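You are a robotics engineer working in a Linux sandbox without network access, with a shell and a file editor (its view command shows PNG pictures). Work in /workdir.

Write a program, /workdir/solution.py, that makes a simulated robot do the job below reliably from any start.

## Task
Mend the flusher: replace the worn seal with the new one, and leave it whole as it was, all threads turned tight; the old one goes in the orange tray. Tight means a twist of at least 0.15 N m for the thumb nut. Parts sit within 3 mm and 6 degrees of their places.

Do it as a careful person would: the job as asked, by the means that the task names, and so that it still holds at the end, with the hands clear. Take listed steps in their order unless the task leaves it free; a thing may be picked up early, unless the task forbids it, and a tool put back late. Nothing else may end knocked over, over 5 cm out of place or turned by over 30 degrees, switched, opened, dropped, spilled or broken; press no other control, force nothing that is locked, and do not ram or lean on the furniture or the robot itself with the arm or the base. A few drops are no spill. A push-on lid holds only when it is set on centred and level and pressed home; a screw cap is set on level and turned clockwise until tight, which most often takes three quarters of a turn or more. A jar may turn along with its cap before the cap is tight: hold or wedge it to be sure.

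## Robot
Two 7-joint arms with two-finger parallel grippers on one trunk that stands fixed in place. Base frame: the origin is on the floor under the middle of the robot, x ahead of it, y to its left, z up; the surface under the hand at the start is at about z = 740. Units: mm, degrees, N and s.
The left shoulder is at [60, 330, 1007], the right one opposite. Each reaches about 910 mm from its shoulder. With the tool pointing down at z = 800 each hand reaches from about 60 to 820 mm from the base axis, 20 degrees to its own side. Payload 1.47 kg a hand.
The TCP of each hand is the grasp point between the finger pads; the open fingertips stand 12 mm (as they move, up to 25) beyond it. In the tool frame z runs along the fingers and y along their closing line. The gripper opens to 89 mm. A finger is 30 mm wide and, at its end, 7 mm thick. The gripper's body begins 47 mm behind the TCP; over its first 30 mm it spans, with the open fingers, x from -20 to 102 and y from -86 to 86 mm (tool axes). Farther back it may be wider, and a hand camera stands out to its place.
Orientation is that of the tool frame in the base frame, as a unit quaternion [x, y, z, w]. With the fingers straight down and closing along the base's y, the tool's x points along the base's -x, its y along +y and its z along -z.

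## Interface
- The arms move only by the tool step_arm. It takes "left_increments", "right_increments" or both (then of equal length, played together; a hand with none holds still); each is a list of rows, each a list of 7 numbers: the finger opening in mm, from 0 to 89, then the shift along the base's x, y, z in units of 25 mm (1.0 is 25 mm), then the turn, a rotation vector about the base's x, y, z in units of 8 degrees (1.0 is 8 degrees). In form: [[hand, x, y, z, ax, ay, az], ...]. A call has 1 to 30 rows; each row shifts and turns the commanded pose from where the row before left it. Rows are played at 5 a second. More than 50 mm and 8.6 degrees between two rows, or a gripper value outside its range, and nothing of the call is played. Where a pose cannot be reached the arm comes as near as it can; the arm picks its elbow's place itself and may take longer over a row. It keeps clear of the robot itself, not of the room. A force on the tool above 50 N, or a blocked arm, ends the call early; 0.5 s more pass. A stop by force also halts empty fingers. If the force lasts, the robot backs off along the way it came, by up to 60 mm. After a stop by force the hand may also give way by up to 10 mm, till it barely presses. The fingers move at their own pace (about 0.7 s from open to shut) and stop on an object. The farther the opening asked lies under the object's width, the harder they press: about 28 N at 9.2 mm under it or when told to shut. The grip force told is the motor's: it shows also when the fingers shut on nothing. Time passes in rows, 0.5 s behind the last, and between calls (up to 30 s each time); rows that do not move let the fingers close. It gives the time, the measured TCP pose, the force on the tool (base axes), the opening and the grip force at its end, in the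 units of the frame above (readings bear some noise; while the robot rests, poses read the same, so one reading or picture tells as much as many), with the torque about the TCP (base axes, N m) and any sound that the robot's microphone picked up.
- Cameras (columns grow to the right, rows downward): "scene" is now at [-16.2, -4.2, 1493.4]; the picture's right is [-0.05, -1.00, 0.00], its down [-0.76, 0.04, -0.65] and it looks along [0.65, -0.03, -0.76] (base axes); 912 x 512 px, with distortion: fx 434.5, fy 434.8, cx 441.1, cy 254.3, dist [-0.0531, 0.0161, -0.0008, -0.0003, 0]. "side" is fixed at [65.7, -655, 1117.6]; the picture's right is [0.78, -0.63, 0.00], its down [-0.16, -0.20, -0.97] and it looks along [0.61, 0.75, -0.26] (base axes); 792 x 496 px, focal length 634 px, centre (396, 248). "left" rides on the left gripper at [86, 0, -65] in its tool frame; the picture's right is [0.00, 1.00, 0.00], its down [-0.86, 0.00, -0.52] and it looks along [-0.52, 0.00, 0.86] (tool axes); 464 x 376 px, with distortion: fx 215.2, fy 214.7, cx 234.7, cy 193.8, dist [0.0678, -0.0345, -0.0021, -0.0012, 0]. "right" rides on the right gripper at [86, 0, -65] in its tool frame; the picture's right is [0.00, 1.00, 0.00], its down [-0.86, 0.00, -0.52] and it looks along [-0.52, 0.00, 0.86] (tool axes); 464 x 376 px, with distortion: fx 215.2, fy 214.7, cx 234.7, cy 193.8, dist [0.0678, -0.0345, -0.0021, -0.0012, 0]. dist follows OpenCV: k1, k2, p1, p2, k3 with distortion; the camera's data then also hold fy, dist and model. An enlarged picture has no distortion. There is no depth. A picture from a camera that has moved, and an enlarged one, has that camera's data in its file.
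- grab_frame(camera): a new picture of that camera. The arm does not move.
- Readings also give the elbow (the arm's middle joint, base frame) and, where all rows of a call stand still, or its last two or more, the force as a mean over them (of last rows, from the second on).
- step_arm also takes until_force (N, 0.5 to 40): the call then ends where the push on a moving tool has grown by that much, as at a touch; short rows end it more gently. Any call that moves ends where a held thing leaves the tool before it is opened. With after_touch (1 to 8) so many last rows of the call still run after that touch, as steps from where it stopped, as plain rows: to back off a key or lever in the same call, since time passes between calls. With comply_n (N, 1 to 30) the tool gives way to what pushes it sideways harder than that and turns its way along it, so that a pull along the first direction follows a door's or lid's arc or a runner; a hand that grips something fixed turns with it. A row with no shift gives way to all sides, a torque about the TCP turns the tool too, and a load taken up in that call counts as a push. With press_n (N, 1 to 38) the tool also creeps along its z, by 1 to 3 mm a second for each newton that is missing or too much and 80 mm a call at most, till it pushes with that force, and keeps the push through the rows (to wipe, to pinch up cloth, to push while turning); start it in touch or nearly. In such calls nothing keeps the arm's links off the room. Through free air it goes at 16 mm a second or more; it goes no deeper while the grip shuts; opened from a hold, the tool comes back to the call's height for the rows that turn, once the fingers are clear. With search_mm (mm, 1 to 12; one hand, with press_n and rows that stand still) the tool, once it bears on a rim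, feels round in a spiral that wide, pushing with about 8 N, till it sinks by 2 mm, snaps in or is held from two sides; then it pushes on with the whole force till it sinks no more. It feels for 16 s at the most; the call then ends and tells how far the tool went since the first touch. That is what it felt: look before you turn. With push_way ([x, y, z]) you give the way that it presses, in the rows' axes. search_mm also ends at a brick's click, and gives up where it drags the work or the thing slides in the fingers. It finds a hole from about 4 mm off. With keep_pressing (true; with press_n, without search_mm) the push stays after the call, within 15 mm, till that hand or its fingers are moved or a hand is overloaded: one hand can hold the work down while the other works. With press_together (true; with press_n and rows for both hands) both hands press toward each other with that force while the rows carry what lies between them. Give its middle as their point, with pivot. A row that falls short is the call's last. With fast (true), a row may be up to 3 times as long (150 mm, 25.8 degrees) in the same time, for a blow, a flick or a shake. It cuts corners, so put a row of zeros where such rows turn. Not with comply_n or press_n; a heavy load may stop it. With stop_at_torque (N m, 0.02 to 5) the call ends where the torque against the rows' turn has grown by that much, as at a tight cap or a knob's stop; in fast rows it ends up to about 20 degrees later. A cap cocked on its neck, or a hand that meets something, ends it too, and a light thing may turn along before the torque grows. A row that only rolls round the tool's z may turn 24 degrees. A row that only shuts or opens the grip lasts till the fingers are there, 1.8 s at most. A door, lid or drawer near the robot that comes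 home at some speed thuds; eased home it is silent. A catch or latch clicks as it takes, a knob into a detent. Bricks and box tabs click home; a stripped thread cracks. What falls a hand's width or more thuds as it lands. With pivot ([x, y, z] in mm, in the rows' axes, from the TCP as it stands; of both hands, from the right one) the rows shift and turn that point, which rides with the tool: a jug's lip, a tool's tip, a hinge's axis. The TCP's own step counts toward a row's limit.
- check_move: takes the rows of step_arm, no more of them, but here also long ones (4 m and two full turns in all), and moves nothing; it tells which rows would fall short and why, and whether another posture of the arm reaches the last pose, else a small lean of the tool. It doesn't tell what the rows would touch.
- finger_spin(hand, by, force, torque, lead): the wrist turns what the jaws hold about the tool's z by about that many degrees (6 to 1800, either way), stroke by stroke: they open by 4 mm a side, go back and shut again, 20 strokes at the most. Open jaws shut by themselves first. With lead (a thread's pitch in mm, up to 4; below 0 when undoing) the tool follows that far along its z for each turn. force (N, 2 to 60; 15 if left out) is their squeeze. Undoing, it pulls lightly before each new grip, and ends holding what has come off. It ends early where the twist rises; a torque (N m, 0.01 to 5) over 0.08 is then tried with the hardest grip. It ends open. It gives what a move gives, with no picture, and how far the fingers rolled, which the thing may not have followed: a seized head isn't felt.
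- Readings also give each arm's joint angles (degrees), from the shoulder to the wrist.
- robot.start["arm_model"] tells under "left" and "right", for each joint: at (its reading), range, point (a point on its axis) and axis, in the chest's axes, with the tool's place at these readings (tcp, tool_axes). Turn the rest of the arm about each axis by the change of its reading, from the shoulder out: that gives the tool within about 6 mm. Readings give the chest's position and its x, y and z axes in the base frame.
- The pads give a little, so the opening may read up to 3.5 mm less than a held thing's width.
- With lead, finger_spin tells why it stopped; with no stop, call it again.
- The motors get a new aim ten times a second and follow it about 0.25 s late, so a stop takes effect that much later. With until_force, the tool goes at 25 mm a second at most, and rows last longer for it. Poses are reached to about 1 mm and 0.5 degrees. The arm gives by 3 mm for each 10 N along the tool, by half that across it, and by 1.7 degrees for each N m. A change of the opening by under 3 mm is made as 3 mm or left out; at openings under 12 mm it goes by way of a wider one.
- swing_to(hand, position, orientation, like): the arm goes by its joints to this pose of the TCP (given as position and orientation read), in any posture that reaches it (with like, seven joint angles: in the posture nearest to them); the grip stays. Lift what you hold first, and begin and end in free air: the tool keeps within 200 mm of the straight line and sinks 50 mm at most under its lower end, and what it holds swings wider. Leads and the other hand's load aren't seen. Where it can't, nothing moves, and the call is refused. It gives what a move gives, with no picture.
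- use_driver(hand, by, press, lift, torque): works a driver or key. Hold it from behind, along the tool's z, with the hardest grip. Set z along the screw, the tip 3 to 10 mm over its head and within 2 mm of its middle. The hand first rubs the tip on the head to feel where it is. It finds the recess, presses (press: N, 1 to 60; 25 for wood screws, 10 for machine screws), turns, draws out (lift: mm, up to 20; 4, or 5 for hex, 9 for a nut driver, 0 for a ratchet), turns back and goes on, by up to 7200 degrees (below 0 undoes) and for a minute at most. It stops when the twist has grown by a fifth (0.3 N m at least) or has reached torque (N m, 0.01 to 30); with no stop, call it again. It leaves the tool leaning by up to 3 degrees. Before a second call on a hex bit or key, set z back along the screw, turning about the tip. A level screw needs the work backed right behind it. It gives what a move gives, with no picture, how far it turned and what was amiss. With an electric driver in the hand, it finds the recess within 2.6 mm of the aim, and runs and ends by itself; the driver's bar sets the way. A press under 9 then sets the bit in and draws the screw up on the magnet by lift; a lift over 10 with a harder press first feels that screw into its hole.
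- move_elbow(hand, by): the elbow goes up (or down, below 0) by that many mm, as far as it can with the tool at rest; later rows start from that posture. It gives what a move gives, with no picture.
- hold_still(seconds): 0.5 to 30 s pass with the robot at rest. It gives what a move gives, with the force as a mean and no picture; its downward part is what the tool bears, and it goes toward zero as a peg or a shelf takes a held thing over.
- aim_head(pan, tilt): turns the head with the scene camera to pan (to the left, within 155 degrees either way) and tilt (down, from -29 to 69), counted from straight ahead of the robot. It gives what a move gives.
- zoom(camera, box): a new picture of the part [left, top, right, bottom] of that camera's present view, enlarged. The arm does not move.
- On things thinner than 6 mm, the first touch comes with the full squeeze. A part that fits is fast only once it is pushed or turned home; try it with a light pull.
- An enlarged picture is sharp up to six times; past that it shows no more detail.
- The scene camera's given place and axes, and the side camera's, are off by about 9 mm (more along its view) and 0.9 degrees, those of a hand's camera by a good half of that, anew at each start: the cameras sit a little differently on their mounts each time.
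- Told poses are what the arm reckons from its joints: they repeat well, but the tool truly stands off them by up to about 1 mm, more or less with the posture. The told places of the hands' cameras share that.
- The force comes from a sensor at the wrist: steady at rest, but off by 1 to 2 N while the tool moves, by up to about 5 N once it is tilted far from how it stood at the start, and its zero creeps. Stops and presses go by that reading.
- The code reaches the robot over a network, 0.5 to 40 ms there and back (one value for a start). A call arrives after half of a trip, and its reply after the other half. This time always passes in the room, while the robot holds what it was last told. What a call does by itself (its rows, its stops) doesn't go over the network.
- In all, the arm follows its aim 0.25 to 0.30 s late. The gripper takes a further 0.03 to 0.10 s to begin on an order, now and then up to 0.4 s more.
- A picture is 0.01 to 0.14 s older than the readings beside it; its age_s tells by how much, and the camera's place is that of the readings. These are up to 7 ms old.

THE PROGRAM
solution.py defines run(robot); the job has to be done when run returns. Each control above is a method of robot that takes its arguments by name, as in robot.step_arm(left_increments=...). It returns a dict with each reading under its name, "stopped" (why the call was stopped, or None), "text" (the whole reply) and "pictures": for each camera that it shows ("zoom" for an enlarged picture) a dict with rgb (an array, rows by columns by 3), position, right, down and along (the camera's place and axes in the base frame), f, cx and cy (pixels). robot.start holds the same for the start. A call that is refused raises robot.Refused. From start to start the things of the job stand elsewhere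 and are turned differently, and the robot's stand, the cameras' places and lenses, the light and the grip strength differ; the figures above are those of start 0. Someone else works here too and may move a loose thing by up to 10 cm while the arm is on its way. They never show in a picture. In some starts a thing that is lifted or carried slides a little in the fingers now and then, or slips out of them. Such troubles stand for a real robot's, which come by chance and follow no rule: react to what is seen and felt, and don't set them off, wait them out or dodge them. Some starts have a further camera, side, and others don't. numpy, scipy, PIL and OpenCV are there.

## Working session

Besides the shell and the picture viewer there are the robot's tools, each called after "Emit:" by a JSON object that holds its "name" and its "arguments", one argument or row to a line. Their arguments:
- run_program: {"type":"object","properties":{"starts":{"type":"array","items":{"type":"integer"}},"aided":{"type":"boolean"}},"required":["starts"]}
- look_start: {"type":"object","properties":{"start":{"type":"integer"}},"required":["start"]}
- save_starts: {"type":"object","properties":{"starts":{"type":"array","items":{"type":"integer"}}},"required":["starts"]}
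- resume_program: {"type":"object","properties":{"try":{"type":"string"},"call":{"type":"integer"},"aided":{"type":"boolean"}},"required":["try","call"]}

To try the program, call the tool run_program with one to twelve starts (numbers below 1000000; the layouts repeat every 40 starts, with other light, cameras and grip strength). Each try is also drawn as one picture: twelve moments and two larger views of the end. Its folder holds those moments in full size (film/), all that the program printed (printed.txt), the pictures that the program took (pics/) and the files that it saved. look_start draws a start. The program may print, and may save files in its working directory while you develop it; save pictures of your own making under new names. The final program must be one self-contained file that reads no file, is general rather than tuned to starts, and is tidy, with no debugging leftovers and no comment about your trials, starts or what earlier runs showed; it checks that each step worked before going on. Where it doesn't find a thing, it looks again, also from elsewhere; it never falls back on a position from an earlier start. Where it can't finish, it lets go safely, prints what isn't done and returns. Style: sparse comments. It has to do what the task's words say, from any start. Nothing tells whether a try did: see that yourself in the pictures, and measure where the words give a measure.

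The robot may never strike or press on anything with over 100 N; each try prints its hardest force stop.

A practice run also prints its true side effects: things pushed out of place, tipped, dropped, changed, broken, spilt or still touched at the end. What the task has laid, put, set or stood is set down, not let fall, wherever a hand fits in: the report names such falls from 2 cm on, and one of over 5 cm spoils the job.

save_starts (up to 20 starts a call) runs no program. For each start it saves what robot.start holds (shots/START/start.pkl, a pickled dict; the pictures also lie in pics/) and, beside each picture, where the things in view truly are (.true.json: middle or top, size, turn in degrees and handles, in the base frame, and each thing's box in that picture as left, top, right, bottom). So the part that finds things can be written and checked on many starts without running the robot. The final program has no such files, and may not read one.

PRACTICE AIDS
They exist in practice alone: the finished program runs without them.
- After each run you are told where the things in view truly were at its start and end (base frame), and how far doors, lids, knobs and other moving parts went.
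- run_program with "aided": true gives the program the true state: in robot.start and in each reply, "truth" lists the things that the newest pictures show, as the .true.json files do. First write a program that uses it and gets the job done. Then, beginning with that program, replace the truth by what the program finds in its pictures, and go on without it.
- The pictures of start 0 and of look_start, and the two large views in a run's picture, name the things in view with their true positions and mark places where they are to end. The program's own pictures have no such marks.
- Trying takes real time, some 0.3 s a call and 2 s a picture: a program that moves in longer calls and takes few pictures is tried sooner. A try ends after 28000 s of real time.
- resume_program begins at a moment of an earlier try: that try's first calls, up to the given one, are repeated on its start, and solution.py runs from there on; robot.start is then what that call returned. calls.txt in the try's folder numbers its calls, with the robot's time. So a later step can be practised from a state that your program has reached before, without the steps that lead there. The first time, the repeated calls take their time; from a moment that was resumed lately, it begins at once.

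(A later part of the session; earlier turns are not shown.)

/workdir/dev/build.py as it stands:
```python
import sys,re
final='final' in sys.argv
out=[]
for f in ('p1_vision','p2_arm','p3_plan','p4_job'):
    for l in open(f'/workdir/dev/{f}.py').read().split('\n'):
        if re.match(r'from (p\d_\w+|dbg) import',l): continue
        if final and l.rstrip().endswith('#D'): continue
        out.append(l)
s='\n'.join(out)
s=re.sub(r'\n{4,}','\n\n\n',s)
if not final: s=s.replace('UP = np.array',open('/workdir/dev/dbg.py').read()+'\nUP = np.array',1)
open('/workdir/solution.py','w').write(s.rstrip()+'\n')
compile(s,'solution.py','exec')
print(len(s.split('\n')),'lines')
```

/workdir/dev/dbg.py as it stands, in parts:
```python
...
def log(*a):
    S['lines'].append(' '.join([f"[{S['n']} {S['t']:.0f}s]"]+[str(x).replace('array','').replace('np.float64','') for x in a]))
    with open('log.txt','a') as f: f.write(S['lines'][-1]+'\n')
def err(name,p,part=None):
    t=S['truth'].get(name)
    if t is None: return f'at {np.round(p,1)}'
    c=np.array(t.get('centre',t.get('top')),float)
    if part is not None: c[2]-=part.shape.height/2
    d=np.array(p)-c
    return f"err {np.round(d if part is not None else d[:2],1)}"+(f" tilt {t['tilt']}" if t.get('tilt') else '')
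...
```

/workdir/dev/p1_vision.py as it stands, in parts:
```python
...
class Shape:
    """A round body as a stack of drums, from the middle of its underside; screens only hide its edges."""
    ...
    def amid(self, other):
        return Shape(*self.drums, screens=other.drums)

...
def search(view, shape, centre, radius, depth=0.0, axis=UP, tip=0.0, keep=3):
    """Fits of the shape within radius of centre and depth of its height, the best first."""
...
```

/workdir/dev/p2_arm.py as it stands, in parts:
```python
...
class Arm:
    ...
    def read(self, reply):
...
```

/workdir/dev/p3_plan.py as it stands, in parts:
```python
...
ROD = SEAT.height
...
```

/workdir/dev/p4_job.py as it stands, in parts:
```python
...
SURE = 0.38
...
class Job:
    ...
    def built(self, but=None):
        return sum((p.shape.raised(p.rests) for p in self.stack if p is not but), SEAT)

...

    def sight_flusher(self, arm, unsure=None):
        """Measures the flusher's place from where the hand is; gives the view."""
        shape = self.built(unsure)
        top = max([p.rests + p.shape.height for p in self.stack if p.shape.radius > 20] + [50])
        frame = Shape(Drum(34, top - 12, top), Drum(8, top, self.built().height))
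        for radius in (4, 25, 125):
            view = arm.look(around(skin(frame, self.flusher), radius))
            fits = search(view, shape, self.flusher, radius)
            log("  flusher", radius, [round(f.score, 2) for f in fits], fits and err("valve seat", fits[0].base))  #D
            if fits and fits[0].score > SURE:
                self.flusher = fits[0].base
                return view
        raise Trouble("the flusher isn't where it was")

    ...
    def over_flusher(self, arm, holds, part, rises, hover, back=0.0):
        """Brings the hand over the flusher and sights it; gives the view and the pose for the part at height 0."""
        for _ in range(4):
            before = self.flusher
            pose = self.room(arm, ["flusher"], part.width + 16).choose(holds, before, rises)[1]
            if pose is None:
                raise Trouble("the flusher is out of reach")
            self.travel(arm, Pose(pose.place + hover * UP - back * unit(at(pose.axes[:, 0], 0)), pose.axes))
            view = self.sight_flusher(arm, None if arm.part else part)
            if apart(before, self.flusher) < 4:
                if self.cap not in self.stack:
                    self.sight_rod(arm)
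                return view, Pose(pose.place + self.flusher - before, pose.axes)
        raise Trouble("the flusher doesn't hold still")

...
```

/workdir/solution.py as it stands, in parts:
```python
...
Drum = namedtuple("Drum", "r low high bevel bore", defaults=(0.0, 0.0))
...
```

```bash
cd /workdir/runs; sed -n '8,200p' 012_start10/log.txt | cut -c1-230 | awk 'NR<12 || (NR>19 && NR<36)'; grep -h " rod " 012*/log.txt | grep -v cap | cut -c1-100
```

```text
[17 31s] mount [ 0.1 -5.1  0.5 -0.1 -0.   0.1] 0.7 err [-0.3  0. ]
[19 32s]   flusher 4 [0.54, 0.28, 0.25] err [-0.3  0.1]
[19 32s]   level rod cap 0.03 0.7
[22 36s]   grip rod cap 22.1 [-0.2  0.   0.2]
[23 38s]       # step_arm {'until_force': 25} | None ['heard: pop'] [698.4, -95.4, 923.7] 22.1 [  3.  52.  35.  53. -28.  82.  11.]
[26 41s]   hold rod cap 0.68 [-0.2  0.3  0. ] | 0.71 [ 1.1  0.3 -0.8] [-1.1  0.1  0. ]  true err [-0.8  0.4 -0.3]
[29 46s]   down rod cap -0.0 [-0.2  0.1  0.4]
[32 48s]   sight rod cap 5 [0.63, 0.24, 0.2] err [-0.7  0.9 -0.5]
[35 52s]   flusher 4 [0.71, 0.71, 0.27] err [-0.3  0.1]
[36 52s]   rod 0.58 [ 0.  -0.1  0. ] err [-0.2 -0. ]
[36 52s]   level thumb nut 0.49 0.58
[65 197s]       # finger_spin {'hand': 'right', 'by': -150.0, 'lead': -1.25, 'force': 30} | None ['fingers rolled: -150.0', 'strokes: 2'] [698.9, -95.6, 890.3] 43.9 [  9.  50.  20.  59. -16.  74. -68.]
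[68 214s]       # finger_spin {'hand': 'right', 'by': -150.0, 'lead': -1.25, 'force': 30} | None ['fingers rolled: -150.0', 'strokes: 2'] [699.2, -96.4, 891.1] 43.9 [ 10.  50.  20.  57. -15.  75. -69.]
[71 229s]       # finger_spin {'hand': 'right', 'by': -150.0, 'lead': -1.25, 'force': 30} | None ['fingers rolled: -150.0', 'strokes: 2'] [699.0, -95.5, 891.2] 44.5 [ 10.  50.  19.  57. -15.  75. -69.]
[74 245s]       # finger_spin {'hand': 'right', 'by': -150.0, 'lead': -1.25, 'force': 30} | None ['fingers rolled: -150.0', 'strokes: 2'] [698.8, -95.3, 891.6] 44.9 [ 10.  50.  19.  58. -15.  74. -69.]
[77 261s]       # finger_spin {'hand': 'right', 'by': -150.0, 'lead': -1.25, 'force': 30} | None ['fingers rolled: -150.0', 'strokes: 2'] [699.0, -95.9, 892.3] 44.9 [ 11.  50.  18.  57. -14.  75. -69.]
[80 277s]       # finger_spin {'hand': 'right', 'by': -150.0, 'lead': -1.25, 'force': 30} | None ['fingers rolled: -150.0', 'strokes: 2'] [699.0, -96.0, 892.8] 44.9 [ 11.  50.  18.  57. -14.  75. -69.]
[83 291s]       # finger_spin {'hand': 'right', 'by': -150.0, 'lead': -1.25, 'force': 30} | it has come off its thread and is still held ['fingers rolled: -150.0', 'strokes: 2'] [698.8, -96.1, 898.3] 28.9 [ 11.  50.  18.  57. -14.
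[84 292s]   grip thumb nut 28.9 [-0.1  0.4 -0.2]
[90 300s]   hold thumb nut 0.15 [1.  0.1 0. ] | 0.64 [-0.5 -0.  -4.6] [ 0.1 -0.1 -0. ] SLID true err [-0.2 -0.1  0.1]
[93 305s]   down thumb nut 0.3 [0.1 0.4 0.6]
[96 307s]   sight thumb nut 5 [0.6, 0.42, 0.14] err [-0.5 -0.1  0. ]
[100 311s]   flusher 4 [0.19, 0.16, 0.09] err [-0.1  0.1]
[101 311s]   flusher 25 [0.26, 0.18, 0.16] err [-0.2  0.1]
[102 311s]   flusher 125 [0.32, 0.32, 0.27] err [-0.2  0.2]
[102 311s] TROUBLE the flusher isn't where it was
[105 314s]   flusher 4 [0.19, 0.16, 0.08] err [-0.2  0.1]
[34 50s]   rod 0.6 [0.1 0.  0. ] err [0.1 0.2]
[36 52s]   rod 0.58 [ 0.  -0.1  0. ] err [-0.2 -0. ]
[36 53s]   rod 0.63 [-0.  0.  0.] err [ 0.2 -0.7]
[35 52s]   rod 0.54 [-0.  -0.6  0. ] err [-1.4  0.6]
[34 49s]   rod 0.58 [2.  3.4 0. ] err [0.8 1.2]
[35 51s]   rod 0.51 [-0.2 -0.1  0. ] err [-1.3  0.3]
```

```bash
cd /workdir/dev; python3 - <<'EOF'
s=open('p4_job.py').read()
s=s.replace('''    def sight_flusher(self, arm, unsure=None):
        """Measures the flusher's place from where the hand is; gives the view."""
        shape = self.built(unsure)
''','''    def sight_flusher(self, arm):
        """Measures the flusher's place from where the hand is, even if its last part isn't home; gives the view."""
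        shapes = [self.built()]
        for part in self.stack[-1:]:
            shapes += [self.built(part), self.built(part).amid(Shape(Drum(part.shape.radius, part.home, ROD + 20)))]
''')
s=s.replace('''            fits = search(view, shape, self.flusher, radius)
            log("  flusher", radius, [round(f.score, 2) for f in fits], fits and err("valve seat", fits[0].base))  #D
            if fits and fits[0].score > SURE:
                self.flusher = fits[0].base
                return view
''','''            for shape in shapes:
                fits = search(view, shape, self.flusher, radius)
                log("  flusher", radius, [round(f.score, 2) for f in fits], fits and err("valve seat", fits[0].base))  #D
                if fits and fits[0].score > SURE + 0.04:
                    self.flusher = fits[0].base
                    return view
''')
s=s.replace("self.sight_flusher(arm, None if arm.part else part)","self.sight_flusher(arm)")
open('p4_job.py','w').write(s)
EOF
python3 build.py
```

```text
1290 lines
```

```bash
cd /workdir; ls; ls dev; wc -l dev/p*.py; cat dev/build.py; cat dev/p1_vision.py
```

```text
dev
pics
runs
shots
solution.py
start0
__pycache__
build.py
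dbg.py
fitshapes.py
hand.pkl
lib.py
m0.png
m1.png
mont.py
p1_vision.py
p2_arm.py
p3_plan.py
p4_job.py
summ.py
t1.py
t2.py
t3.py
t4.py
t5.py
v.png
vt.py
  411 dev/p1_vision.py
  190 dev/p2_arm.py
  133 dev/p3_plan.py
  518 dev/p4_job.py
 1252 total
import sys,re
final='final' in sys.argv
out=[]
for f in ('p1_vision','p2_arm','p3_plan','p4_job'):
    for l in open(f'/workdir/dev/{f}.py').read().split('\n'):
        if re.match(r'from (p\d_\w+|dbg) import',l): continue
        if final and l.rstrip().endswith('#D'): continue
        out.append(l)
s='\n'.join(out)
s=re.sub(r'\n{4,}','\n\n\n',s)
if not final: s=s.replace('UP = np.array',open('/workdir/dev/dbg.py').read()+'\nUP = np.array',1)
open('/workdir/solution.py','w').write(s.rstrip()+'\n')
compile(s,'solution.py','exec')
print(len(s.split('\n')),'lines')
"""Mend the flusher: take it apart, change the seal, build it up again."""
from collections import namedtuple

import cv2
import numpy as np
from scipy.spatial import cKDTree
from scipy.spatial.transform import Rotation

UP = np.array([0.0, 0.0, 1.0])
TABLE = 740.0


def unit(v):
    v = np.asarray(v, float)
    return v / np.maximum(np.linalg.norm(v, axis=-1, keepdims=True), 1e-9)


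def turn(degrees):
    return cv2.Rodrigues(np.radians(np.asarray(degrees, float)))[0]


def rotvec(matrix):
    return Rotation.from_matrix(matrix).as_rotvec(degrees=True)


def at(p, z):
    return np.array([p[0], p[1], z], float)


def apart(a, b):
    return float(np.hypot(a[0] - b[0], a[1] - b[1]))


def lean(axis):
    return float(np.degrees(np.arccos(np.clip(axis[2], -1, 1))))


def frame_of(axis):
    side = unit(np.cross([0, 1, 0] if abs(axis[1]) < 0.9 else [1, 0, 0], axis))
    return np.column_stack([side, np.cross(axis, side), axis])


def grid(*ranges):
    return np.stack(np.meshgrid(*ranges, indexing="ij"), -1).reshape(-1, len(ranges))


def span(reach, step):
    n = int(round(reach / step))
    return np.arange(-n, n + 1) * float(step)


# ---------------------------------------------------------------- shapes

Drum = namedtuple("Drum", "r low high bevel bore", defaults=(0.0, 0.0))


class Shape:
    """A round body as a stack of drums, from the middle of its underside; screens only hide its edges."""

    def __init__(self, *drums, screens=(), squash=np.eye(3)):
        self.drums, self.screens, self.squash = drums, screens, squash
        self.height = max(d.high for d in drums)
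        self.radius = max(d.r for d in drums)

    def __add__(self, other):
        return Shape(*self.drums, *other.drums)

    def raised(self, z):
        return Shape(*(d._replace(low=d.low + z, high=d.high + z) for d in self.drums))

    def amid(self, other):
        return Shape(*self.drums, screens=other.drums)

    def squeezed(self, axes, share):
        """Narrower along the y of these axes, and a little longer across."""
        bulge = np.diag([1.5 - share / 2, share, 1.5 - share / 2])
        return Shape(*self.drums, squash=axes @ bulge @ axes.T)

    def hides(self, points, eye):
        way = eye - points
        rise = np.where(np.abs(way[:, 2]) < 1e-6, 1e-6, way[:, 2])
        nearest = -(points[:, :2] * way[:, :2]).sum(1) / ((way[:, :2] ** 2).sum(1) + 1e-9)
        hidden = np.zeros(len(points), bool)
        for d in self.drums + self.screens:
            for r, low, high in ((d.r, d.low + d.bevel, d.high - d.bevel), (d.r - d.bevel, d.low, d.high)):
                a, b = (low - 0.05 - points[:, 2]) / rise, (high - 0.05 - points[:, 2]) / rise
                first, last = np.maximum(np.minimum(a, b), 0), np.maximum(a, b)
                t = np.clip(nearest, first, last)[:, None]
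                hidden |= (last > first) & (np.linalg.norm(points[:, :2] + t * way[:, :2], axis=1) < r - 0.05)
        return hidden

    def outline(self, base, axis, eye, gap):
        """Points and tangents of the edges that can be seen from the eye."""
        frame = frame_of(axis)
        eye = (eye - base) @ frame
        points, tangents = [], []
        for d in self.drums:
            rims = {(d.r, d.low + d.bevel), (d.r, d.high - d.bevel), (d.r - d.bevel, d.high), (d.bore, d.high)}
            for r, z in sorted(rims):
                if r > 0:
                    a = np.linspace(0, 2 * np.pi, max(12, int(2 * np.pi * np.sqrt(12 * r) / gap)), endpoint=False)
                    points.append(np.column_stack([r * np.cos(a), r * np.sin(a), np.full(len(a), z)]))
                    tangents.append(np.column_stack([-np.sin(a), np.cos(a), 0 * a]))
            away = np.hypot(*eye[:2])
            if away > 1.2 * d.r:
                z = np.arange(d.low + d.bevel + gap / 2, d.high - d.bevel, 1.5 * gap)
                for a in np.arctan2(eye[1], eye[0]) + np.array([1, -1]) * np.arccos(d.r / away):
                    points.append(np.column_stack([0 * z + d.r * np.cos(a), 0 * z + d.r * np.sin(a), z]))
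                    tangents.append(np.tile(UP, (len(z), 1)))
        points, tangents = np.vstack(points), np.vstack(tangents)
        seen = ~self.hides(points, eye)
        return base + points[seen] @ frame.T @ self.squash, tangents[seen] @ frame.T @ self.squash


SEAT = Shape(Drum(56, 0, 18, 2), Drum(34.7, 31, 35), Drum(25.25, 35, 41, 1.7), Drum(16, 41, 50), Drum(4, 50, 146, 1.2))
SEAL = Shape(Drum(24, 0, 6, 0.9, 5.9))
TUBE = Shape(Drum(22, 0, 4), Drum(16, 4, 16), Drum(12, 16, 54, 1.2, 4.9))
FLOAT = Shape(Drum(22, 0, 28, 2, 12.75))
CAGE = Shape(Drum(29, 0, 83, 1.25, 4.8))
NUT = Shape(Drum(14.6, 0, 12, 0.5, 4.6))
CAP = Shape(Drum(11, 0, 17, 1.2))


# ---------------------------------------------------------------- pictures

def fingertip(opening):
    """How far the fingertips stand beyond the TCP."""
    return float(np.interp(opening, [0, 22, 30, 45, 58, 75, 89], [25.0, 25.3, 25.0, 23.7, 21.7, 17.4, 12.7]))


class View:
    """A picture with its camera; mount is the camera's shift and turn from its told place."""

    def __init__(self, picture, mount=None, fingers=None):
        self.rgb = np.ascontiguousarray(picture["rgb"]).astype(np.float32)
        self.told = np.array(picture["position"], float)
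        self.told_axes = Rotation.from_matrix(
            np.column_stack([picture["right"], picture["down"], picture["along"]])).as_matrix()
        self.f = np.array([picture["f"], picture.get("fy", picture["f"])], float)
        self.c = np.array([picture["cx"], picture["cy"]], float) - 0.5
        self.dist = np.array(picture.get("dist", np.zeros(5)), float)
        self.size = np.array(self.rgb.shape[1::-1])
        self.fingers, self.load = fingers, None
        self.fields = {}
        self.smooth = cv2.GaussianBlur(self.rgb, (0, 0), 0.9)
        self.set_mount(np.zeros(6) if mount is None else mount)

    def set_mount(self, mount):
        self.eye = self.told + self.told_axes @ mount[:3]
        self.axes = self.told_axes @ turn(mount[3:])

    def project(self, points):
        q = (points - self.eye) @ self.axes
        depth = np.maximum(q[..., 2], 1e-3)
        x, y = q[..., 0] / depth, q[..., 1] / depth
        if self.dist.any():
            k1, k2, p1, p2, k3 = self.dist
            r2 = np.minimum(x * x + y * y, 2.5)
            s = 1 + r2 * (k1 + r2 * (k2 + r2 * k3))
            x, y = x * s + 2 * p1 * x * y + p2 * (r2 + 2 * x * x), y * s + p1 * (r2 + 2 * y * y) + 2 * p2 * x * y
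        return np.stack([x, y], -1) * self.f + self.c

    def on_level(self, pixel, z):
        lens = np.array([[self.f[0], 0, self.c[0]], [0, self.f[1], self.c[1]], [0, 0, 1]])
        ray = self.axes @ np.append(cv2.undistortPoints(np.array([[pixel]], float), lens, self.dist), 1)
        return self.eye + ray * (z - self.eye[2]) / min(ray[2], -1e-3)

    def scale(self, point):
        """Pixels a millimetre."""
        return self.f[0] / max((point - self.eye) @ self.axes[:, 2], 20)

    def inside(self, pixels, margin=2):
        return ((pixels >= margin) & (pixels < self.size - 1 - margin)).all(-1)

    def behind_hand(self, points):
        hidden = np.zeros(len(points), bool)
        if self.load is not None:
            shape, base, axis = self.load
            hidden |= shape.hides((points - base) @ frame_of(axis), (self.eye - base) @ frame_of(axis))
        if self.fingers is not None:
            place, axes, opening = self.fingers
            p, eye = (points - place) @ axes, (self.eye - place) @ axes
            for x in np.linspace(-15, 15, 7):
                t = (x - p[:, 0]) / np.where(np.abs(eye[0] - p[:, 0]) < 1e-3, 1e-3, eye[0] - p[:, 0])
                q = p + t[:, None] * (eye - p)
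                out = np.abs(q[:, 1]) - opening / 2
                hidden |= (t > 0) & (t < 1) & (q[:, 2] < fingertip(opening)) & (out > 0.3) & (out < 16)
        return hidden

    def edges_of(self, shape, base, axis, gap):
        """The shape's edge points, their pixels and their normals in the picture."""
        points, tangents = shape.outline(base, axis, self.eye, gap)
        pixels = self.project(points)
        way = unit(self.project(points + 0.2 * tangents) - pixels)
        seen = ~self.behind_hand(points)
        return points[seen], pixels[seen], np.column_stack([-way[:, 1], way[:, 0]])[seen]

    def field(self, blur):
        """Each pixel's edge direction as a doubled angle, of length 1 on a clear edge."""
        blur = round(max(blur, 0.8) * 4) / 4
        if blur not in self.fields:
            soft = cv2.GaussianBlur(self.rgb, (0, 0), blur)
            gx, gy = (cv2.Sobel(soft, cv2.CV_32F, i, 1 - i) * (blur / 8) for i in (1, 0))
            xx, xy, yy = (gx * gx).sum(2), (gx * gy).sum(2), (gy * gy).sum(2)
            floor = 6.0 + 6 * np.median((xx + yy)[::3, ::3])
            self.fields[blur] = ((xx - yy + 2j * xy) / (xx + yy + floor)).astype(np.complex64)
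        return self.fields[blur]

    def agreement(self, pixels, normals, blur):
        ij = np.clip(np.rint(pixels), 0, self.size - 1).astype(int)
        value = (self.field(blur)[ij[..., 1], ij[..., 0]] * (normals[..., 0] - 1j * normals[..., 1]) ** 2).real
        return value * self.inside(pixels)

    def offsets(self, pixels, normals, reach):
        """How far along each normal the nearest good edge lies, and how clear it is."""
        steps = span(reach + 1.5, 0.5)
        line = (pixels[:, None] + steps[:, None] * normals[:, None]).astype(np.float32)
        colour = cv2.remap(self.smooth, line[..., 0], line[..., 1], cv2.INTER_CUBIC, borderMode=cv2.BORDER_REPLICATE)
        slope = np.linalg.norm(colour[:, 2:] - colour[:, :-2], axis=2)
        before, middle, after = slope[:, :-2], slope[:, 1:-1], slope[:, 2:]
        steps = steps[2:-2]
        clear = np.clip(self.agreement(line[:, 2:-2], normals[:, None], 1.0), 0, 1)
        merit = ((middle >= before) & (middle > after)) * clear * middle ** 0.3 * np.exp(-(steps / reach) ** 2)
        k, n = merit.argmax(1), np.arange(len(pixels))
        bend = np.minimum(before[n, k] - 2 * middle[n, k] + after[n, k], -1e-6)
        fine = np.clip(0.25 * (before[n, k] - after[n, k]) / bend, -0.25, 0.25)
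        return steps[k] + fine, clear[n, k] * (merit[n, k] > 0)

    def colour_at(self, points):
        ij = np.clip(np.rint(self.project(points)), 0, self.size - 1).astype(int)
        return self.smooth[ij[..., 1], ij[..., 0]]


Fit = namedtuple("Fit", "base axis score mount")


def sweep(view, shape, base, axis, shifts, step):
    """How well the shape's edges agree with the picture at each shift from base."""
    scale = view.scale(base)
    points, _, normals = view.edges_of(shape, base, axis, max(3.0, shape.radius / 6))
    if len(points) < 12:
        return np.zeros(len(shifts))
    scores = []
    for part in np.array_split(shifts, 1 + len(shifts) * len(points) // 150000):
        pixels = view.project(points + part[:, None])
        count = np.maximum(view.inside(pixels).sum(1), 0.6 * len(points))
        scores.append(view.agreement(pixels, normals, 0.5 * step * scale).sum(1) / count)
    return np.concatenate(scores)


def refine(views, shape, base, axis=UP, give=(5, 5, 0), tip=0.0, mount=None, loose=0.0, reaches=(4, 3, 2, 1.5, 1.5)):
    """Least squares on edges. give (mm), tip (degrees) and loose (the mount) say how far each may be off."""
    sigma = np.concatenate([give, [tip] * 3, loose * np.array([3.5, 3.5, 3.5, 0.4, 0.4, 0.4])])
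    x = np.zeros(12)
    if loose:
        x[6:] = mount
    score = 0.0
    for reach in reaches:
        rows, misses, weights, hits = [], [], [], []
        here, way = base + x[:3], turn(x[3:6]) @ axis
        for view in views:
            if loose:
                view.set_mount(x[6:])
            points, pixels, normals = view.edges_of(shape, here, way, 1.2)
            seen = view.inside(pixels, 4)
            if seen.sum() < 20:
                continue
            points, pixels, normals = points[seen], pixels[seen], normals[seen]
            zoom = max(1.0, 0.2 * view.scale(here + shape.height / 2 * way))
            miss, clear = view.offsets(pixels, normals, reach * zoom)
            miss = miss / zoom
            q = (points - view.eye) @ view.axes
            g = np.column_stack([normals, -(normals * q[:, :2]).sum(1) / q[:, 2]]) * view.f[0] / q[:, 2:] / zoom
            world = g @ view.axes.T
            rows.append(np.hstack([world, np.radians(np.cross(points - here, world)), -g, np.radians(np.cross(g, q))]))
            misses.append(miss)
            weights.append(clear * 120 / len(miss))
            hits.append(np.mean(clear * np.exp(-(miss / 1.3) ** 2)))
        if not rows:
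            return Fit(here, way, 0.0, mount)
        rows, misses, weights = np.vstack(rows) * sigma, np.concatenate(misses), np.concatenate(weights)
        held = np.divide(x, sigma, out=np.zeros(12), where=sigma > 0)
        change = np.zeros(12)
        for _ in range(4):
            w = weights / (1 + ((misses - rows @ change) / (0.4 * reach)) ** 2)
            change = np.linalg.solve(rows.T @ (rows * w[:, None]) + np.eye(12), rows.T @ (w * misses) - held)
        x += change * sigma
        score = float(np.mean(hits))
    return Fit(base + x[:3], turn(x[3:6]) @ axis, score, x[6:] if loose else mount)


def search(view, shape, centre, radius, depth=0.0, axis=UP, tip=0.0, keep=3):
    """Fits of the shape within radius of centre and depth of its height, the best first."""
    step = max(1.0, 1.3 / view.scale(centre), radius / 90)
    tile = min(radius, 24.0)
    local = grid(span(tile, step), span(tile, step), span(depth, 1.5 * step))
    places, scores = [], []
    for shift in grid(*[span(np.ceil(radius / (2 * tile) - 0.5) * 2 * tile, 2 * tile)] * 2, [0.0]):
        ends = view.project(centre + shift + np.outer([0, shape.height], axis))
        if np.linalg.norm(shift) < radius + 1.42 * tile and view.inside(ends, -tile * view.scale(centre)).any():
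            places.append(centre + shift + local)
            scores.append(sweep(view, shape, centre + shift, axis, local, step))
    if not places:
        return []
    places, scores = np.vstack(places), np.concatenate(scores)
    fits = []
    for _ in range(keep):
        best = places[scores.argmax()]
        scores[np.linalg.norm(places - best, axis=1) < 3 * step] = -1
        near = grid(*[span(1.5 * step, step / 3)] * 2, span(min(depth, 1.5 * step), step / 2))
        best = best + near[sweep(view, shape, best, axis, near, step / 3).argmax()]
        fits.append(refine([view], shape, best, axis, (5, 5, min(depth, 5)), tip))
    return sorted(fits, key=lambda fit: -fit.score)


# ---------------------------------------------------------------- colours, tray, leaflet and table

# lowest hue, highest hue, lowest saturation
COLOURS = {"blue": (203, 232, 0.42), "green": (85, 145, 0.3), "yellow": (38, 62, 0.5),
           "orange": (15, 36, 0.52), "red": (345, 373, 0.5)}


def coloured(rgb, colour):
    hsv = cv2.cvtColor(np.clip(rgb, 0, 255).reshape(-1, 1, 3) / np.float32(255), cv2.COLOR_RGB2HSV)
    hue, saturation, value = np.moveaxis(hsv.reshape(rgb.shape), -1, 0)
    if colour == "dark":
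        return value < 0.36
    if colour == "white":
        return (saturation < 0.3) & (value > 0.2)
    low, high, least = COLOURS[colour]
    return ((hue - low) % 360 < high - low) & (saturation > least) & (value > 0.13)


def patches(view, colour, z, area):
    """Places at height z of the colour's patches that are about that large (mm2), the likeliest first."""
    mask = cv2.morphologyEx(coloured(view.smooth, colour).astype(np.uint8), cv2.MORPH_CLOSE, np.ones((3, 3)))
    count, _, stats, middles = cv2.connectedComponentsWithStats(mask)
    found = []
    for i in range(1, count):
        if stats[i, 4] >= 6:
            place = view.on_level(middles[i], z)
            misfit = abs(np.log(stats[i, 4] / view.scale(place) ** 2 / area))
            if misfit < 1.0 and 150 < place[0] < 1000 and abs(place[1]) < 850:
                found.append((misfit, place))
    return [place for _, place in sorted(found, key=lambda item: item[0])]


def from_above(view, centre, reach, step):
    """The picture laid on the level of centre: places, colours and what is in view."""
    side = span(reach, step)
    places = (centre + grid(side, side, [0.0])).reshape(len(side), len(side), 3)
    pixels = view.project(places).astype(np.float32)
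    return places, cv2.remap(view.smooth, pixels[..., 0], pixels[..., 1], cv2.INTER_LINEAR), view.inside(pixels)


def tray_in(view, near, reach):
    """The middle of what shows of the orange tray, at its floor, and whether that is all of it."""
    places, rgb, seen = from_above(view, at(near, TABLE + 20), reach + 100, 2.0)
    mask = cv2.morphologyEx((coloured(rgb, "orange") & seen).astype(np.uint8), cv2.MORPH_OPEN, np.ones((4, 4)))
    _, labels, stats, _ = cv2.connectedComponentsWithStats(mask)
    points = places[(mask > 0) & (stats[labels, 4] > 100)][:, :2]
    if len(points) < 400:
        return None, False
    points = points[np.linalg.norm(points - np.median(points, axis=0), axis=1) < 135]
    middle, sides, _ = cv2.minAreaRect(points.astype(np.float32))
    return at(middle, TABLE + 4), 110 < min(sides) and max(sides) < 160


LEAFLET = np.array([[0, -210, 2], [0, 210, 2], [152, 210, 264], [152, -210, 264]], float)


def leaflet_in(view, flusher):
    """The place and heading of the leaflet's leaning board, which faces the flusher."""
    sides = np.roll(LEAFLET, -1, 0) - LEAFLET
    points = (LEAFLET[:, None] + np.linspace(0.05, 0.95, 10)[:, None] * sides[:, None]).reshape(-1, 3)

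    def rate(places, heading, blur):
        pixels = view.project(places[:, None] + points @ turn(heading * UP).T).reshape(len(places), 4, 10, 2)
        way = unit(pixels[:, :, -1:] - pixels[:, :, :1])
        return view.agreement(pixels, np.stack([-way[..., 1], way[..., 0]], -1), blur).mean((1, 2))

    rough = []
    for heading in range(0, 360, 3):
        places = at(flusher, TABLE) + grid(np.arange(70.0, 520, 10), span(400, 12), [0.0]) @ turn(heading * UP).T
        places = places[(places[:, 0] > 250) & (places[:, 0] < 1100)]
        if len(places):
            scores = rate(places, heading, 2.5)
            rough += [(scores[i], heading, places[i]) for i in np.argsort(-scores)[:4]]
    best = (0.0, 0.0, None)
    for _, heading, place in sorted(rough, key=lambda item: -item[0])[:40]:
        places = place + grid(span(15, 3), span(15, 3), [0.0])
        for h in heading + span(2, 1):
            scores = rate(places, h, 1.0)
            best = max(best, (scores.max(), h, places[scores.argmax()]), key=lambda item: item[0])
    return (best[2], best[1]) if best[0] > 0.33 else None


def bare_table(view, near):
    """Places on the table, and for each how far the nearest thing, edge or hidden spot is."""
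    step = 5.0
    places, rgb, seen = from_above(view, np.array([600.0, 0.0, TABLE]), 850, step)
    log = np.log(rgb + 8)
    tint = log - log.mean(2, keepdims=True)
    close = np.linalg.norm(places - at(near, TABLE), axis=2) < 250
    light = log.mean(2) - np.median(log.mean(2)[close & seen])
    mask = seen & (np.linalg.norm(tint - np.median(tint[close & seen], axis=0), axis=2) < 0.055)
    mask = cv2.medianBlur((mask & (light > -0.95) & (light < 0.4)).astype(np.uint8), 3)
    _, labels = cv2.connectedComponents(cv2.morphologyEx(mask, cv2.MORPH_OPEN, np.ones((5, 5))))
    table = labels == 1 + np.bincount(labels[close], minlength=2)[1:].argmax()
    room = step * cv2.distanceTransform(table.astype(np.uint8), cv2.DIST_L2, 5)
    return places[::4, ::4].reshape(-1, 3), room[::4, ::4].ravel()
```

```bash
cd /workdir; cat dev/p2_arm.py; cat dev/p3_plan.py
```

```text
from p1_vision import *  #D


# ---------------------------------------------------------------- arms

class Trouble(Exception):
    """A step didn't work; it can be tried again."""


class Lost(Trouble):
    """What the hand held has left it."""


Pose = namedtuple("Pose", "place axes")


def tool(heading, tilt=0.0):
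    """Fingers down and leaning by tilt towards the heading, on which side the camera is."""
    return turn(heading * UP) @ np.diag([1.0, -1.0, -1.0]) @ turn([0, tilt, 0])


def heading_of(pose):
    return float(np.degrees(np.arctan2(pose.axes[0, 1], -pose.axes[1, 1])))


def raised(pose, z):
    return Pose(pose.place + z * UP, pose.axes)


def between(a, b, share):
    return Pose(a.place + share * (b.place - a.place), turn(share * rotvec(b.axes @ a.axes.T)) @ a.axes)


def angle(a, b):
    return float(np.linalg.norm(rotvec(b.axes @ a.axes.T)))


def hand_balls(opening):
    """The hand as balls (x, y, z, radius) in the tool frame."""
    tip, half = fingertip(opening), opening / 2
    balls = [(0, 0, -71, 24), (0, 0, -160, 48), (0, 0, -220, 52), (85, 0, -80, 25), (55, 0, -115, 22)]
    for s in (1, -1):
        for back, r in ((4, 4), (13, 5), (25, 7), (42, 10)):
            balls += [(x, s * (half + r), tip - back, r) for x in (r - 15, 0, 15 - r)]
        balls += [(0, s * (half + 20), tip - 65, 21), (0, s * 35, -71, 24), (0, s * 25, -110, 42)]
    return np.array(balls, float)


def enlarged(robot, camera, view, points):
    """A picture of that part of the view which holds the points."""
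    pixels = np.clip(view.project(points), 0, view.size)
    low, high = pixels.min(0), pixels.max(0)
    half = np.clip(((high - low) / view.size).max(), 1 / 6, 1) * view.size / 2
    middle = np.clip((low + high) / 2, half, view.size - half)
    box = [int(round(n)) for n in (*(middle - half), *(middle + half))]
    return robot.zoom(camera=camera, box=box)["pictures"]["zoom"]


class Arm:
    def __init__(self, robot, side):
        self.robot, self.side = robot, side
        model = robot.start["arm_model"][side]
        joints = np.array(model["point"])
        self.shoulder = robot.start["chest position"] + joints[1] @ np.array(robot.start["chest axes"])
        self.upper, self.fore = np.linalg.norm(joints[[3, 5]] - joints[[1, 3]], axis=1)
        hand = model["tcp"] - joints[5]
        self.drop, self.jut = abs(hand @ model["axis"][6]), np.linalg.norm(np.cross(hand, model["axis"][6]))
        self.swivel = round(model["axis"][0][2])
        self.read(robot.start)
        self.aim, self.opening = self.told, min(self.width, 89.0)
        self.lens = View(robot.start["pictures"][side])
        self.lens_pose = Pose((self.lens.told - self.told.place) @ self.told.axes, self.told.axes.T @ self.lens.told_axes)
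        self.mount = np.zeros(6)
        self.calibrated = False
        self.part = None
        self.hold = None

    def read(self, reply):
        side = self.side
        self.told = Pose(np.array(reply[side + "_position"], float),
                         Rotation.from_quat(reply[side + "_orientation"]).as_matrix())
        self.force = np.array(reply[side + "_ft_force"], float)
        self.torque = np.array(reply[side + "_wrist_torque"], float)
        self.width = reply[side + "_gripper_width"]
        self.elbow = np.array(reply[side + "_elbow"], float)
        self.joints = np.array(reply[side + "_joint angles"], float)
        self.stopped = reply.get("stopped") or ""
        self.text = reply["text"]

    def heading(self, point):
        return float(np.degrees(np.arctan2(*(point - self.shoulder)[1::-1])))

    def skeleton(self, pose):
        """Elbow and wrist with the elbow up, and how much reach is to spare."""
        along = pose.axes[:, 2]
        flange = pose.place - self.drop * along
        wrist = flange - self.jut * unit(np.cross(along, np.cross(at(flange - self.shoulder, 0), -UP)))
        length = np.linalg.norm(wrist - self.shoulder)
        way = (wrist - self.shoulder) / length
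        out = (self.upper ** 2 - self.fore ** 2 + length ** 2) / (2 * length)
        elbow = self.shoulder + out * way + np.sqrt(max(self.upper ** 2 - out ** 2, 0)) * unit(UP - way[2] * way)
        return elbow, wrist, min(self.upper + self.fore - length, apart(wrist, self.shoulder) - 130)

    def balls(self, pose, opening):
        elbow, wrist, _ = self.skeleton(pose)
        balls = hand_balls(opening)
        balls[:, :3] = pose.place + balls[:, :3] @ pose.axes.T
        return np.vstack([balls, np.column_stack([np.linspace(elbow, wrist, 9), np.full(9, 60.0)])])

    def play(self, goal, step, **options):
        """A straight move of the aim, in rows of step mm; tells whether it ran to its end."""
        shift, spin = goal.place - self.aim.place, rotvec(goal.axes @ self.aim.axes.T)
        count = int(max(1, np.ceil(np.linalg.norm(shift) / step - 1e-6), np.ceil(np.linalg.norm(spin) / 8)))
        row = [float(n) for n in (self.opening, *(shift / count / 25), *(spin / count / 8))]
        for done in range(0, count, 30):
            self.read(self.robot.step_arm(**{self.side + "_increments": [row] * min(30, count - done)}, **options))
            if self.stopped:
                break
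        on_line = self.aim.place + unit(shift) * ((self.told.place - self.aim.place) @ unit(shift))
        if not self.stopped:
            self.aim = goal
        elif np.linalg.norm(on_line - self.told.place) < 2 and np.linalg.norm(spin) < 1:
            self.aim = Pose(on_line, goal.axes)
        else:
            self.aim = self.told
        self.check_hold()
        return not self.stopped

    def held(self):
        """Where the held part's base and axis are."""
        return self.told.place + self.told.axes @ self.hold.base, self.told.axes @ self.hold.axis

    def check_hold(self):
        if self.part and self.width < self.part.width - 8:
            part, self.part = self.part, None
            part.base, part.last_seen = None, self.held()[0]
            raise Lost(f"the {part.name} has left the hand")

    def move(self, goal, step=40.0):
        """A move through free air."""
        arrived = self.play(goal, step)
        gap, off = np.linalg.norm(self.told.place - self.aim.place), angle(self.told, self.aim)
        self.aim = between(self.aim, self.told, 1.0 if gap > 1.5 or off > 1 else 0.25)
        if not arrived or gap > 6 or off > 4:
            raise Trouble(f"the {self.side} arm didn't get where it was sent ({self.stopped or 'fell short'})")

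    def feel(self, goal, force=4.0, step=5.0):
        """A slow move that ends at a touch; tells whether it got through untouched."""
        return self.play(goal, step, until_force=force)

    def grip(self, opening):
        self.opening = float(np.clip(opening, 0, 89))
        self.play(self.aim, 1.0)

    def let_go(self, opening):
        self.part = None
        self.grip(opening)

    def rest(self, seconds=0.5):
        self.read(self.robot.hold_still(seconds=seconds))

    def spin(self, **options):
        self.read(self.robot.finger_spin(hand=self.side, **options))
        self.aim, self.opening = self.told, min(self.width, 89.0)

    def swing(self, goal):
        """By the joints, into the posture with the elbow up and the wrist in the middle of its range."""
        like = [self.swivel * self.heading(goal.place), -20.0, 0.0, 100.0, 0.0, 90.0, 0.0]
        self.read(self.robot.swing_to(hand=self.side, position=goal.place.tolist(), like=like,
                                      orientation=Rotation.from_matrix(goal.axes).as_quat().tolist()))
        self.aim = self.told

    def lift_elbow(self):
        if self.skeleton(self.told)[0][2] - self.elbow[2] > 25:
            self.read(self.robot.move_elbow(hand=self.side, by=300))
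            self.aim = self.told

    def look(self, points=None):
        """A view from the hand's camera, enlarged to the points if some are given."""
        if points is None:
            picture = self.robot.grab_frame(camera=self.side)["pictures"][self.side]
        else:
            self.lens.told = self.told.place + self.told.axes @ self.lens_pose.place
            self.lens.told_axes = self.told.axes @ self.lens_pose.axes
            self.lens.set_mount(self.mount)
            picture = enlarged(self.robot, self.side, self.lens, points)
        view = View(picture, self.mount, (*self.told, self.width))
        if self.part:
            view.load = (self.part.shape, *self.held())
        return view
from p2_arm import *  #D


# ---------------------------------------------------------------- parts and paths

Hold = namedtuple("Hold", "base axis")
ROD = SEAT.height


def skin(shape, base, axis=UP, gap=8.0):
    """Points all over the shape."""
    points = []
    for d in shape.drums:
        rings = [(d.r, z) for z in np.linspace(d.low, d.high, 2 + int((d.high - d.low) / gap))]
        rings += [(r, z) for r in np.arange(d.r - gap, 0, -gap) for z in (d.low, d.high)]
        for r, z in rings:
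            a = np.linspace(0, 2 * np.pi, 4 + int(2 * np.pi * r / gap), endpoint=False)
            points.append(np.column_stack([r * np.cos(a), r * np.sin(a), np.full(len(a), z)]))
    return base + np.vstack(points) @ frame_of(axis).T


def around(points, margin):
    return (points[:, None] + margin * np.array([[1, 0, 0], [-1, 0, 0], [0, 1, 0], [0, -1, 0]])).reshape(-1, 3)


class Part:
    """home: its underside's height in the flusher; entries: heights at which it has to thread onto something;
    the pads meet it at level above its underside, and bite from their ends."""

    def __init__(self, name, shape, colour, home, level, bite, tilts=(0, 10, 22), entries=(), inset=0.0):
        self.name, self.shape, self.colour, self.home = name, shape, colour, home
        self.level, self.bite, self.tilts, self.entries, self.inset = level, bite, tilts, (ROD, *entries), inset
        self.width = 2 * max(d.r for d in shape.drums if d.low <= level <= d.high)
        self.base, self.axis, self.rests = None, UP, home
        self.headroom = shape.height - level + bite

    def hold(self, tilt, level=None, bite=None, inset=None):
        axis = np.array([np.sin(np.radians(tilt)), 0, -np.cos(np.radians(tilt))])
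        contact = np.array([self.inset if inset is None else inset, 0, fingertip(self.width) - (bite or self.bite)])
        return Hold(contact - (level or self.level) * axis, axis)

    def holds(self, on_table):
        """The ways to hold it; on the table the fingers' corners have to stay above its underside."""
        if on_table and self.shape is SEAL:
            return [self.hold(0, 3, 1.6, 0)]
        holds = []
        for tilt in self.tilts:
            hold = self.hold(tilt)
            corner = (np.array([-15, 0, fingertip(self.width)]) - hold.base) @ hold.axis
            holds.append(Hold(hold.base - max(2 - corner, 0) * hold.axis * (self.shape is not SEAL), hold.axis))
        return holds


def pose_for(hold, base, heading):
    """The tool's pose in which what it holds stands upright at base."""
    axes = tool(heading, np.degrees(np.arctan2(hold.axis[0], -hold.axis[2])))
    return Pose(base - axes @ hold.base, axes)


class Room:
    """What an arm has to keep clear of, as points."""

    def __init__(self, arm, points, opening=None):
        self.arm, self.tree = arm, cKDTree(np.vstack(points))
        self.opening = opening or (arm.width if arm.part else arm.opening)
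        self.load = skin(arm.part.shape, *arm.hold, gap=10.0) if arm.part else np.zeros((0, 3))

    def clearance(self, pose, floor=False):
        if self.arm.skeleton(pose)[2] < 7:
            return -100.0
        balls = self.arm.balls(pose, self.opening)
        centres = np.vstack([balls[:, :3], pose.place + self.load @ pose.axes.T])
        radii = np.append(balls[:, 3], np.full(len(self.load), 2.0))
        gaps = self.tree.query(centres, distance_upper_bound=100)[0]
        gaps = np.where(floor | (radii > 12), np.minimum(gaps, centres[:, 2] - TABLE), gaps)
        return float(min((gaps - radii).min(), 40))

    def choose(self, holds, base, rises):
        """The hold and pose for a part at base that leave most room on the way up, facing outward if they can."""
        best = (0.0, None, None)
        for swing in (0, 20, -20, 40, -40, 65, -65, 90, -90):
            for hold in holds:
                pose = pose_for(hold, base, self.arm.heading(base) + swing)
                room = min(self.clearance(raised(pose, z)) for z in np.linspace(*rises, 5))
                merit = min(room, 14) - abs(swing) / 40
                if room > 1 and (best[1] is None or merit > best[0]):
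                    best = (merit, hold, pose)
            if best[0] >= 14 - abs(swing) / 40:
                break
        return best[1:]

    def path(self, start, end):
        """The shortest of some simple paths that keeps clear, as its corners."""
        a, b = start.place, end.place
        across = unit(np.cross(b - a, UP))
        routes = [[]]
        for z in max(a[2], b[2]) + np.array([0, 20, 50, 90, 140, 200, 270, 340]):
            routes += [[at(a, z)], [at(b, z)], [at(a, z), at(b, z)]]
            routes += [[at(a + share * (b - a) + side * across, z)]
                       for share in (0.25, 0.5, 0.75) for side in (0, 90, -90, 180, -180)]
            routes += [[at(a, min(z, a[2] + 90)), at((a + b) / 2 + side * across, z), at(b, min(z, b[2] + 90))]
                       for side in (0, 120, -120)]
        ends = self.clearance(start, True), self.clearance(end, True)
        best = (-np.inf, None)

        def cost(route):
            legs = np.diff([a, *route, b], axis=0)
            slanting = np.minimum(np.linalg.norm(legs[:, :2], axis=1), np.abs(legs[:, 2]))
            return np.linalg.norm(legs, axis=1).sum() + np.maximum(slanting - 25, 0).sum()

        for route in sorted(routes, key=cost):
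            corners = np.array([a, *route, b])
            legs = np.linalg.norm(np.diff(corners, axis=0), axis=1)
            shares = np.cumsum(np.linalg.norm(np.diff(corners[:, :2], axis=0), axis=1) + 1e-3)
            poses = [start] + [Pose(p, between(start, end, s / shares[-1]).axes) for p, s in zip(corners[1:], shares)]
            worst = np.inf
            for i, leg in enumerate(legs):
                for share in np.linspace(0, 1, 2 + int(max(leg / 14, angle(*poses[i:i + 2]) / 8)))[1:]:
                    gone = legs[:i].sum() + share * leg
                    wanted = min(20, *(c + 0.3 * max(s - 30, 0) for c, s in zip(ends, (gone, legs.sum() - gone))))
                    worst = min(worst, self.clearance(between(*poses[i:i + 2], share), True) - max(wanted, -20) + 2)
                    if worst <= best[0]:
                        break
                if worst <= best[0]:
                    break
            if worst > best[0]:
                best = (worst, [p for p, before in zip(poses[1:], poses)
                                if np.linalg.norm(p.place - before.place) > 0.05 or angle(p, before) > 0.05])
            if worst >= 0:
                break
        if best[0] < -12:
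            raise Trouble(f"the {self.arm.side} arm has no clear path")
        return best[1]
```

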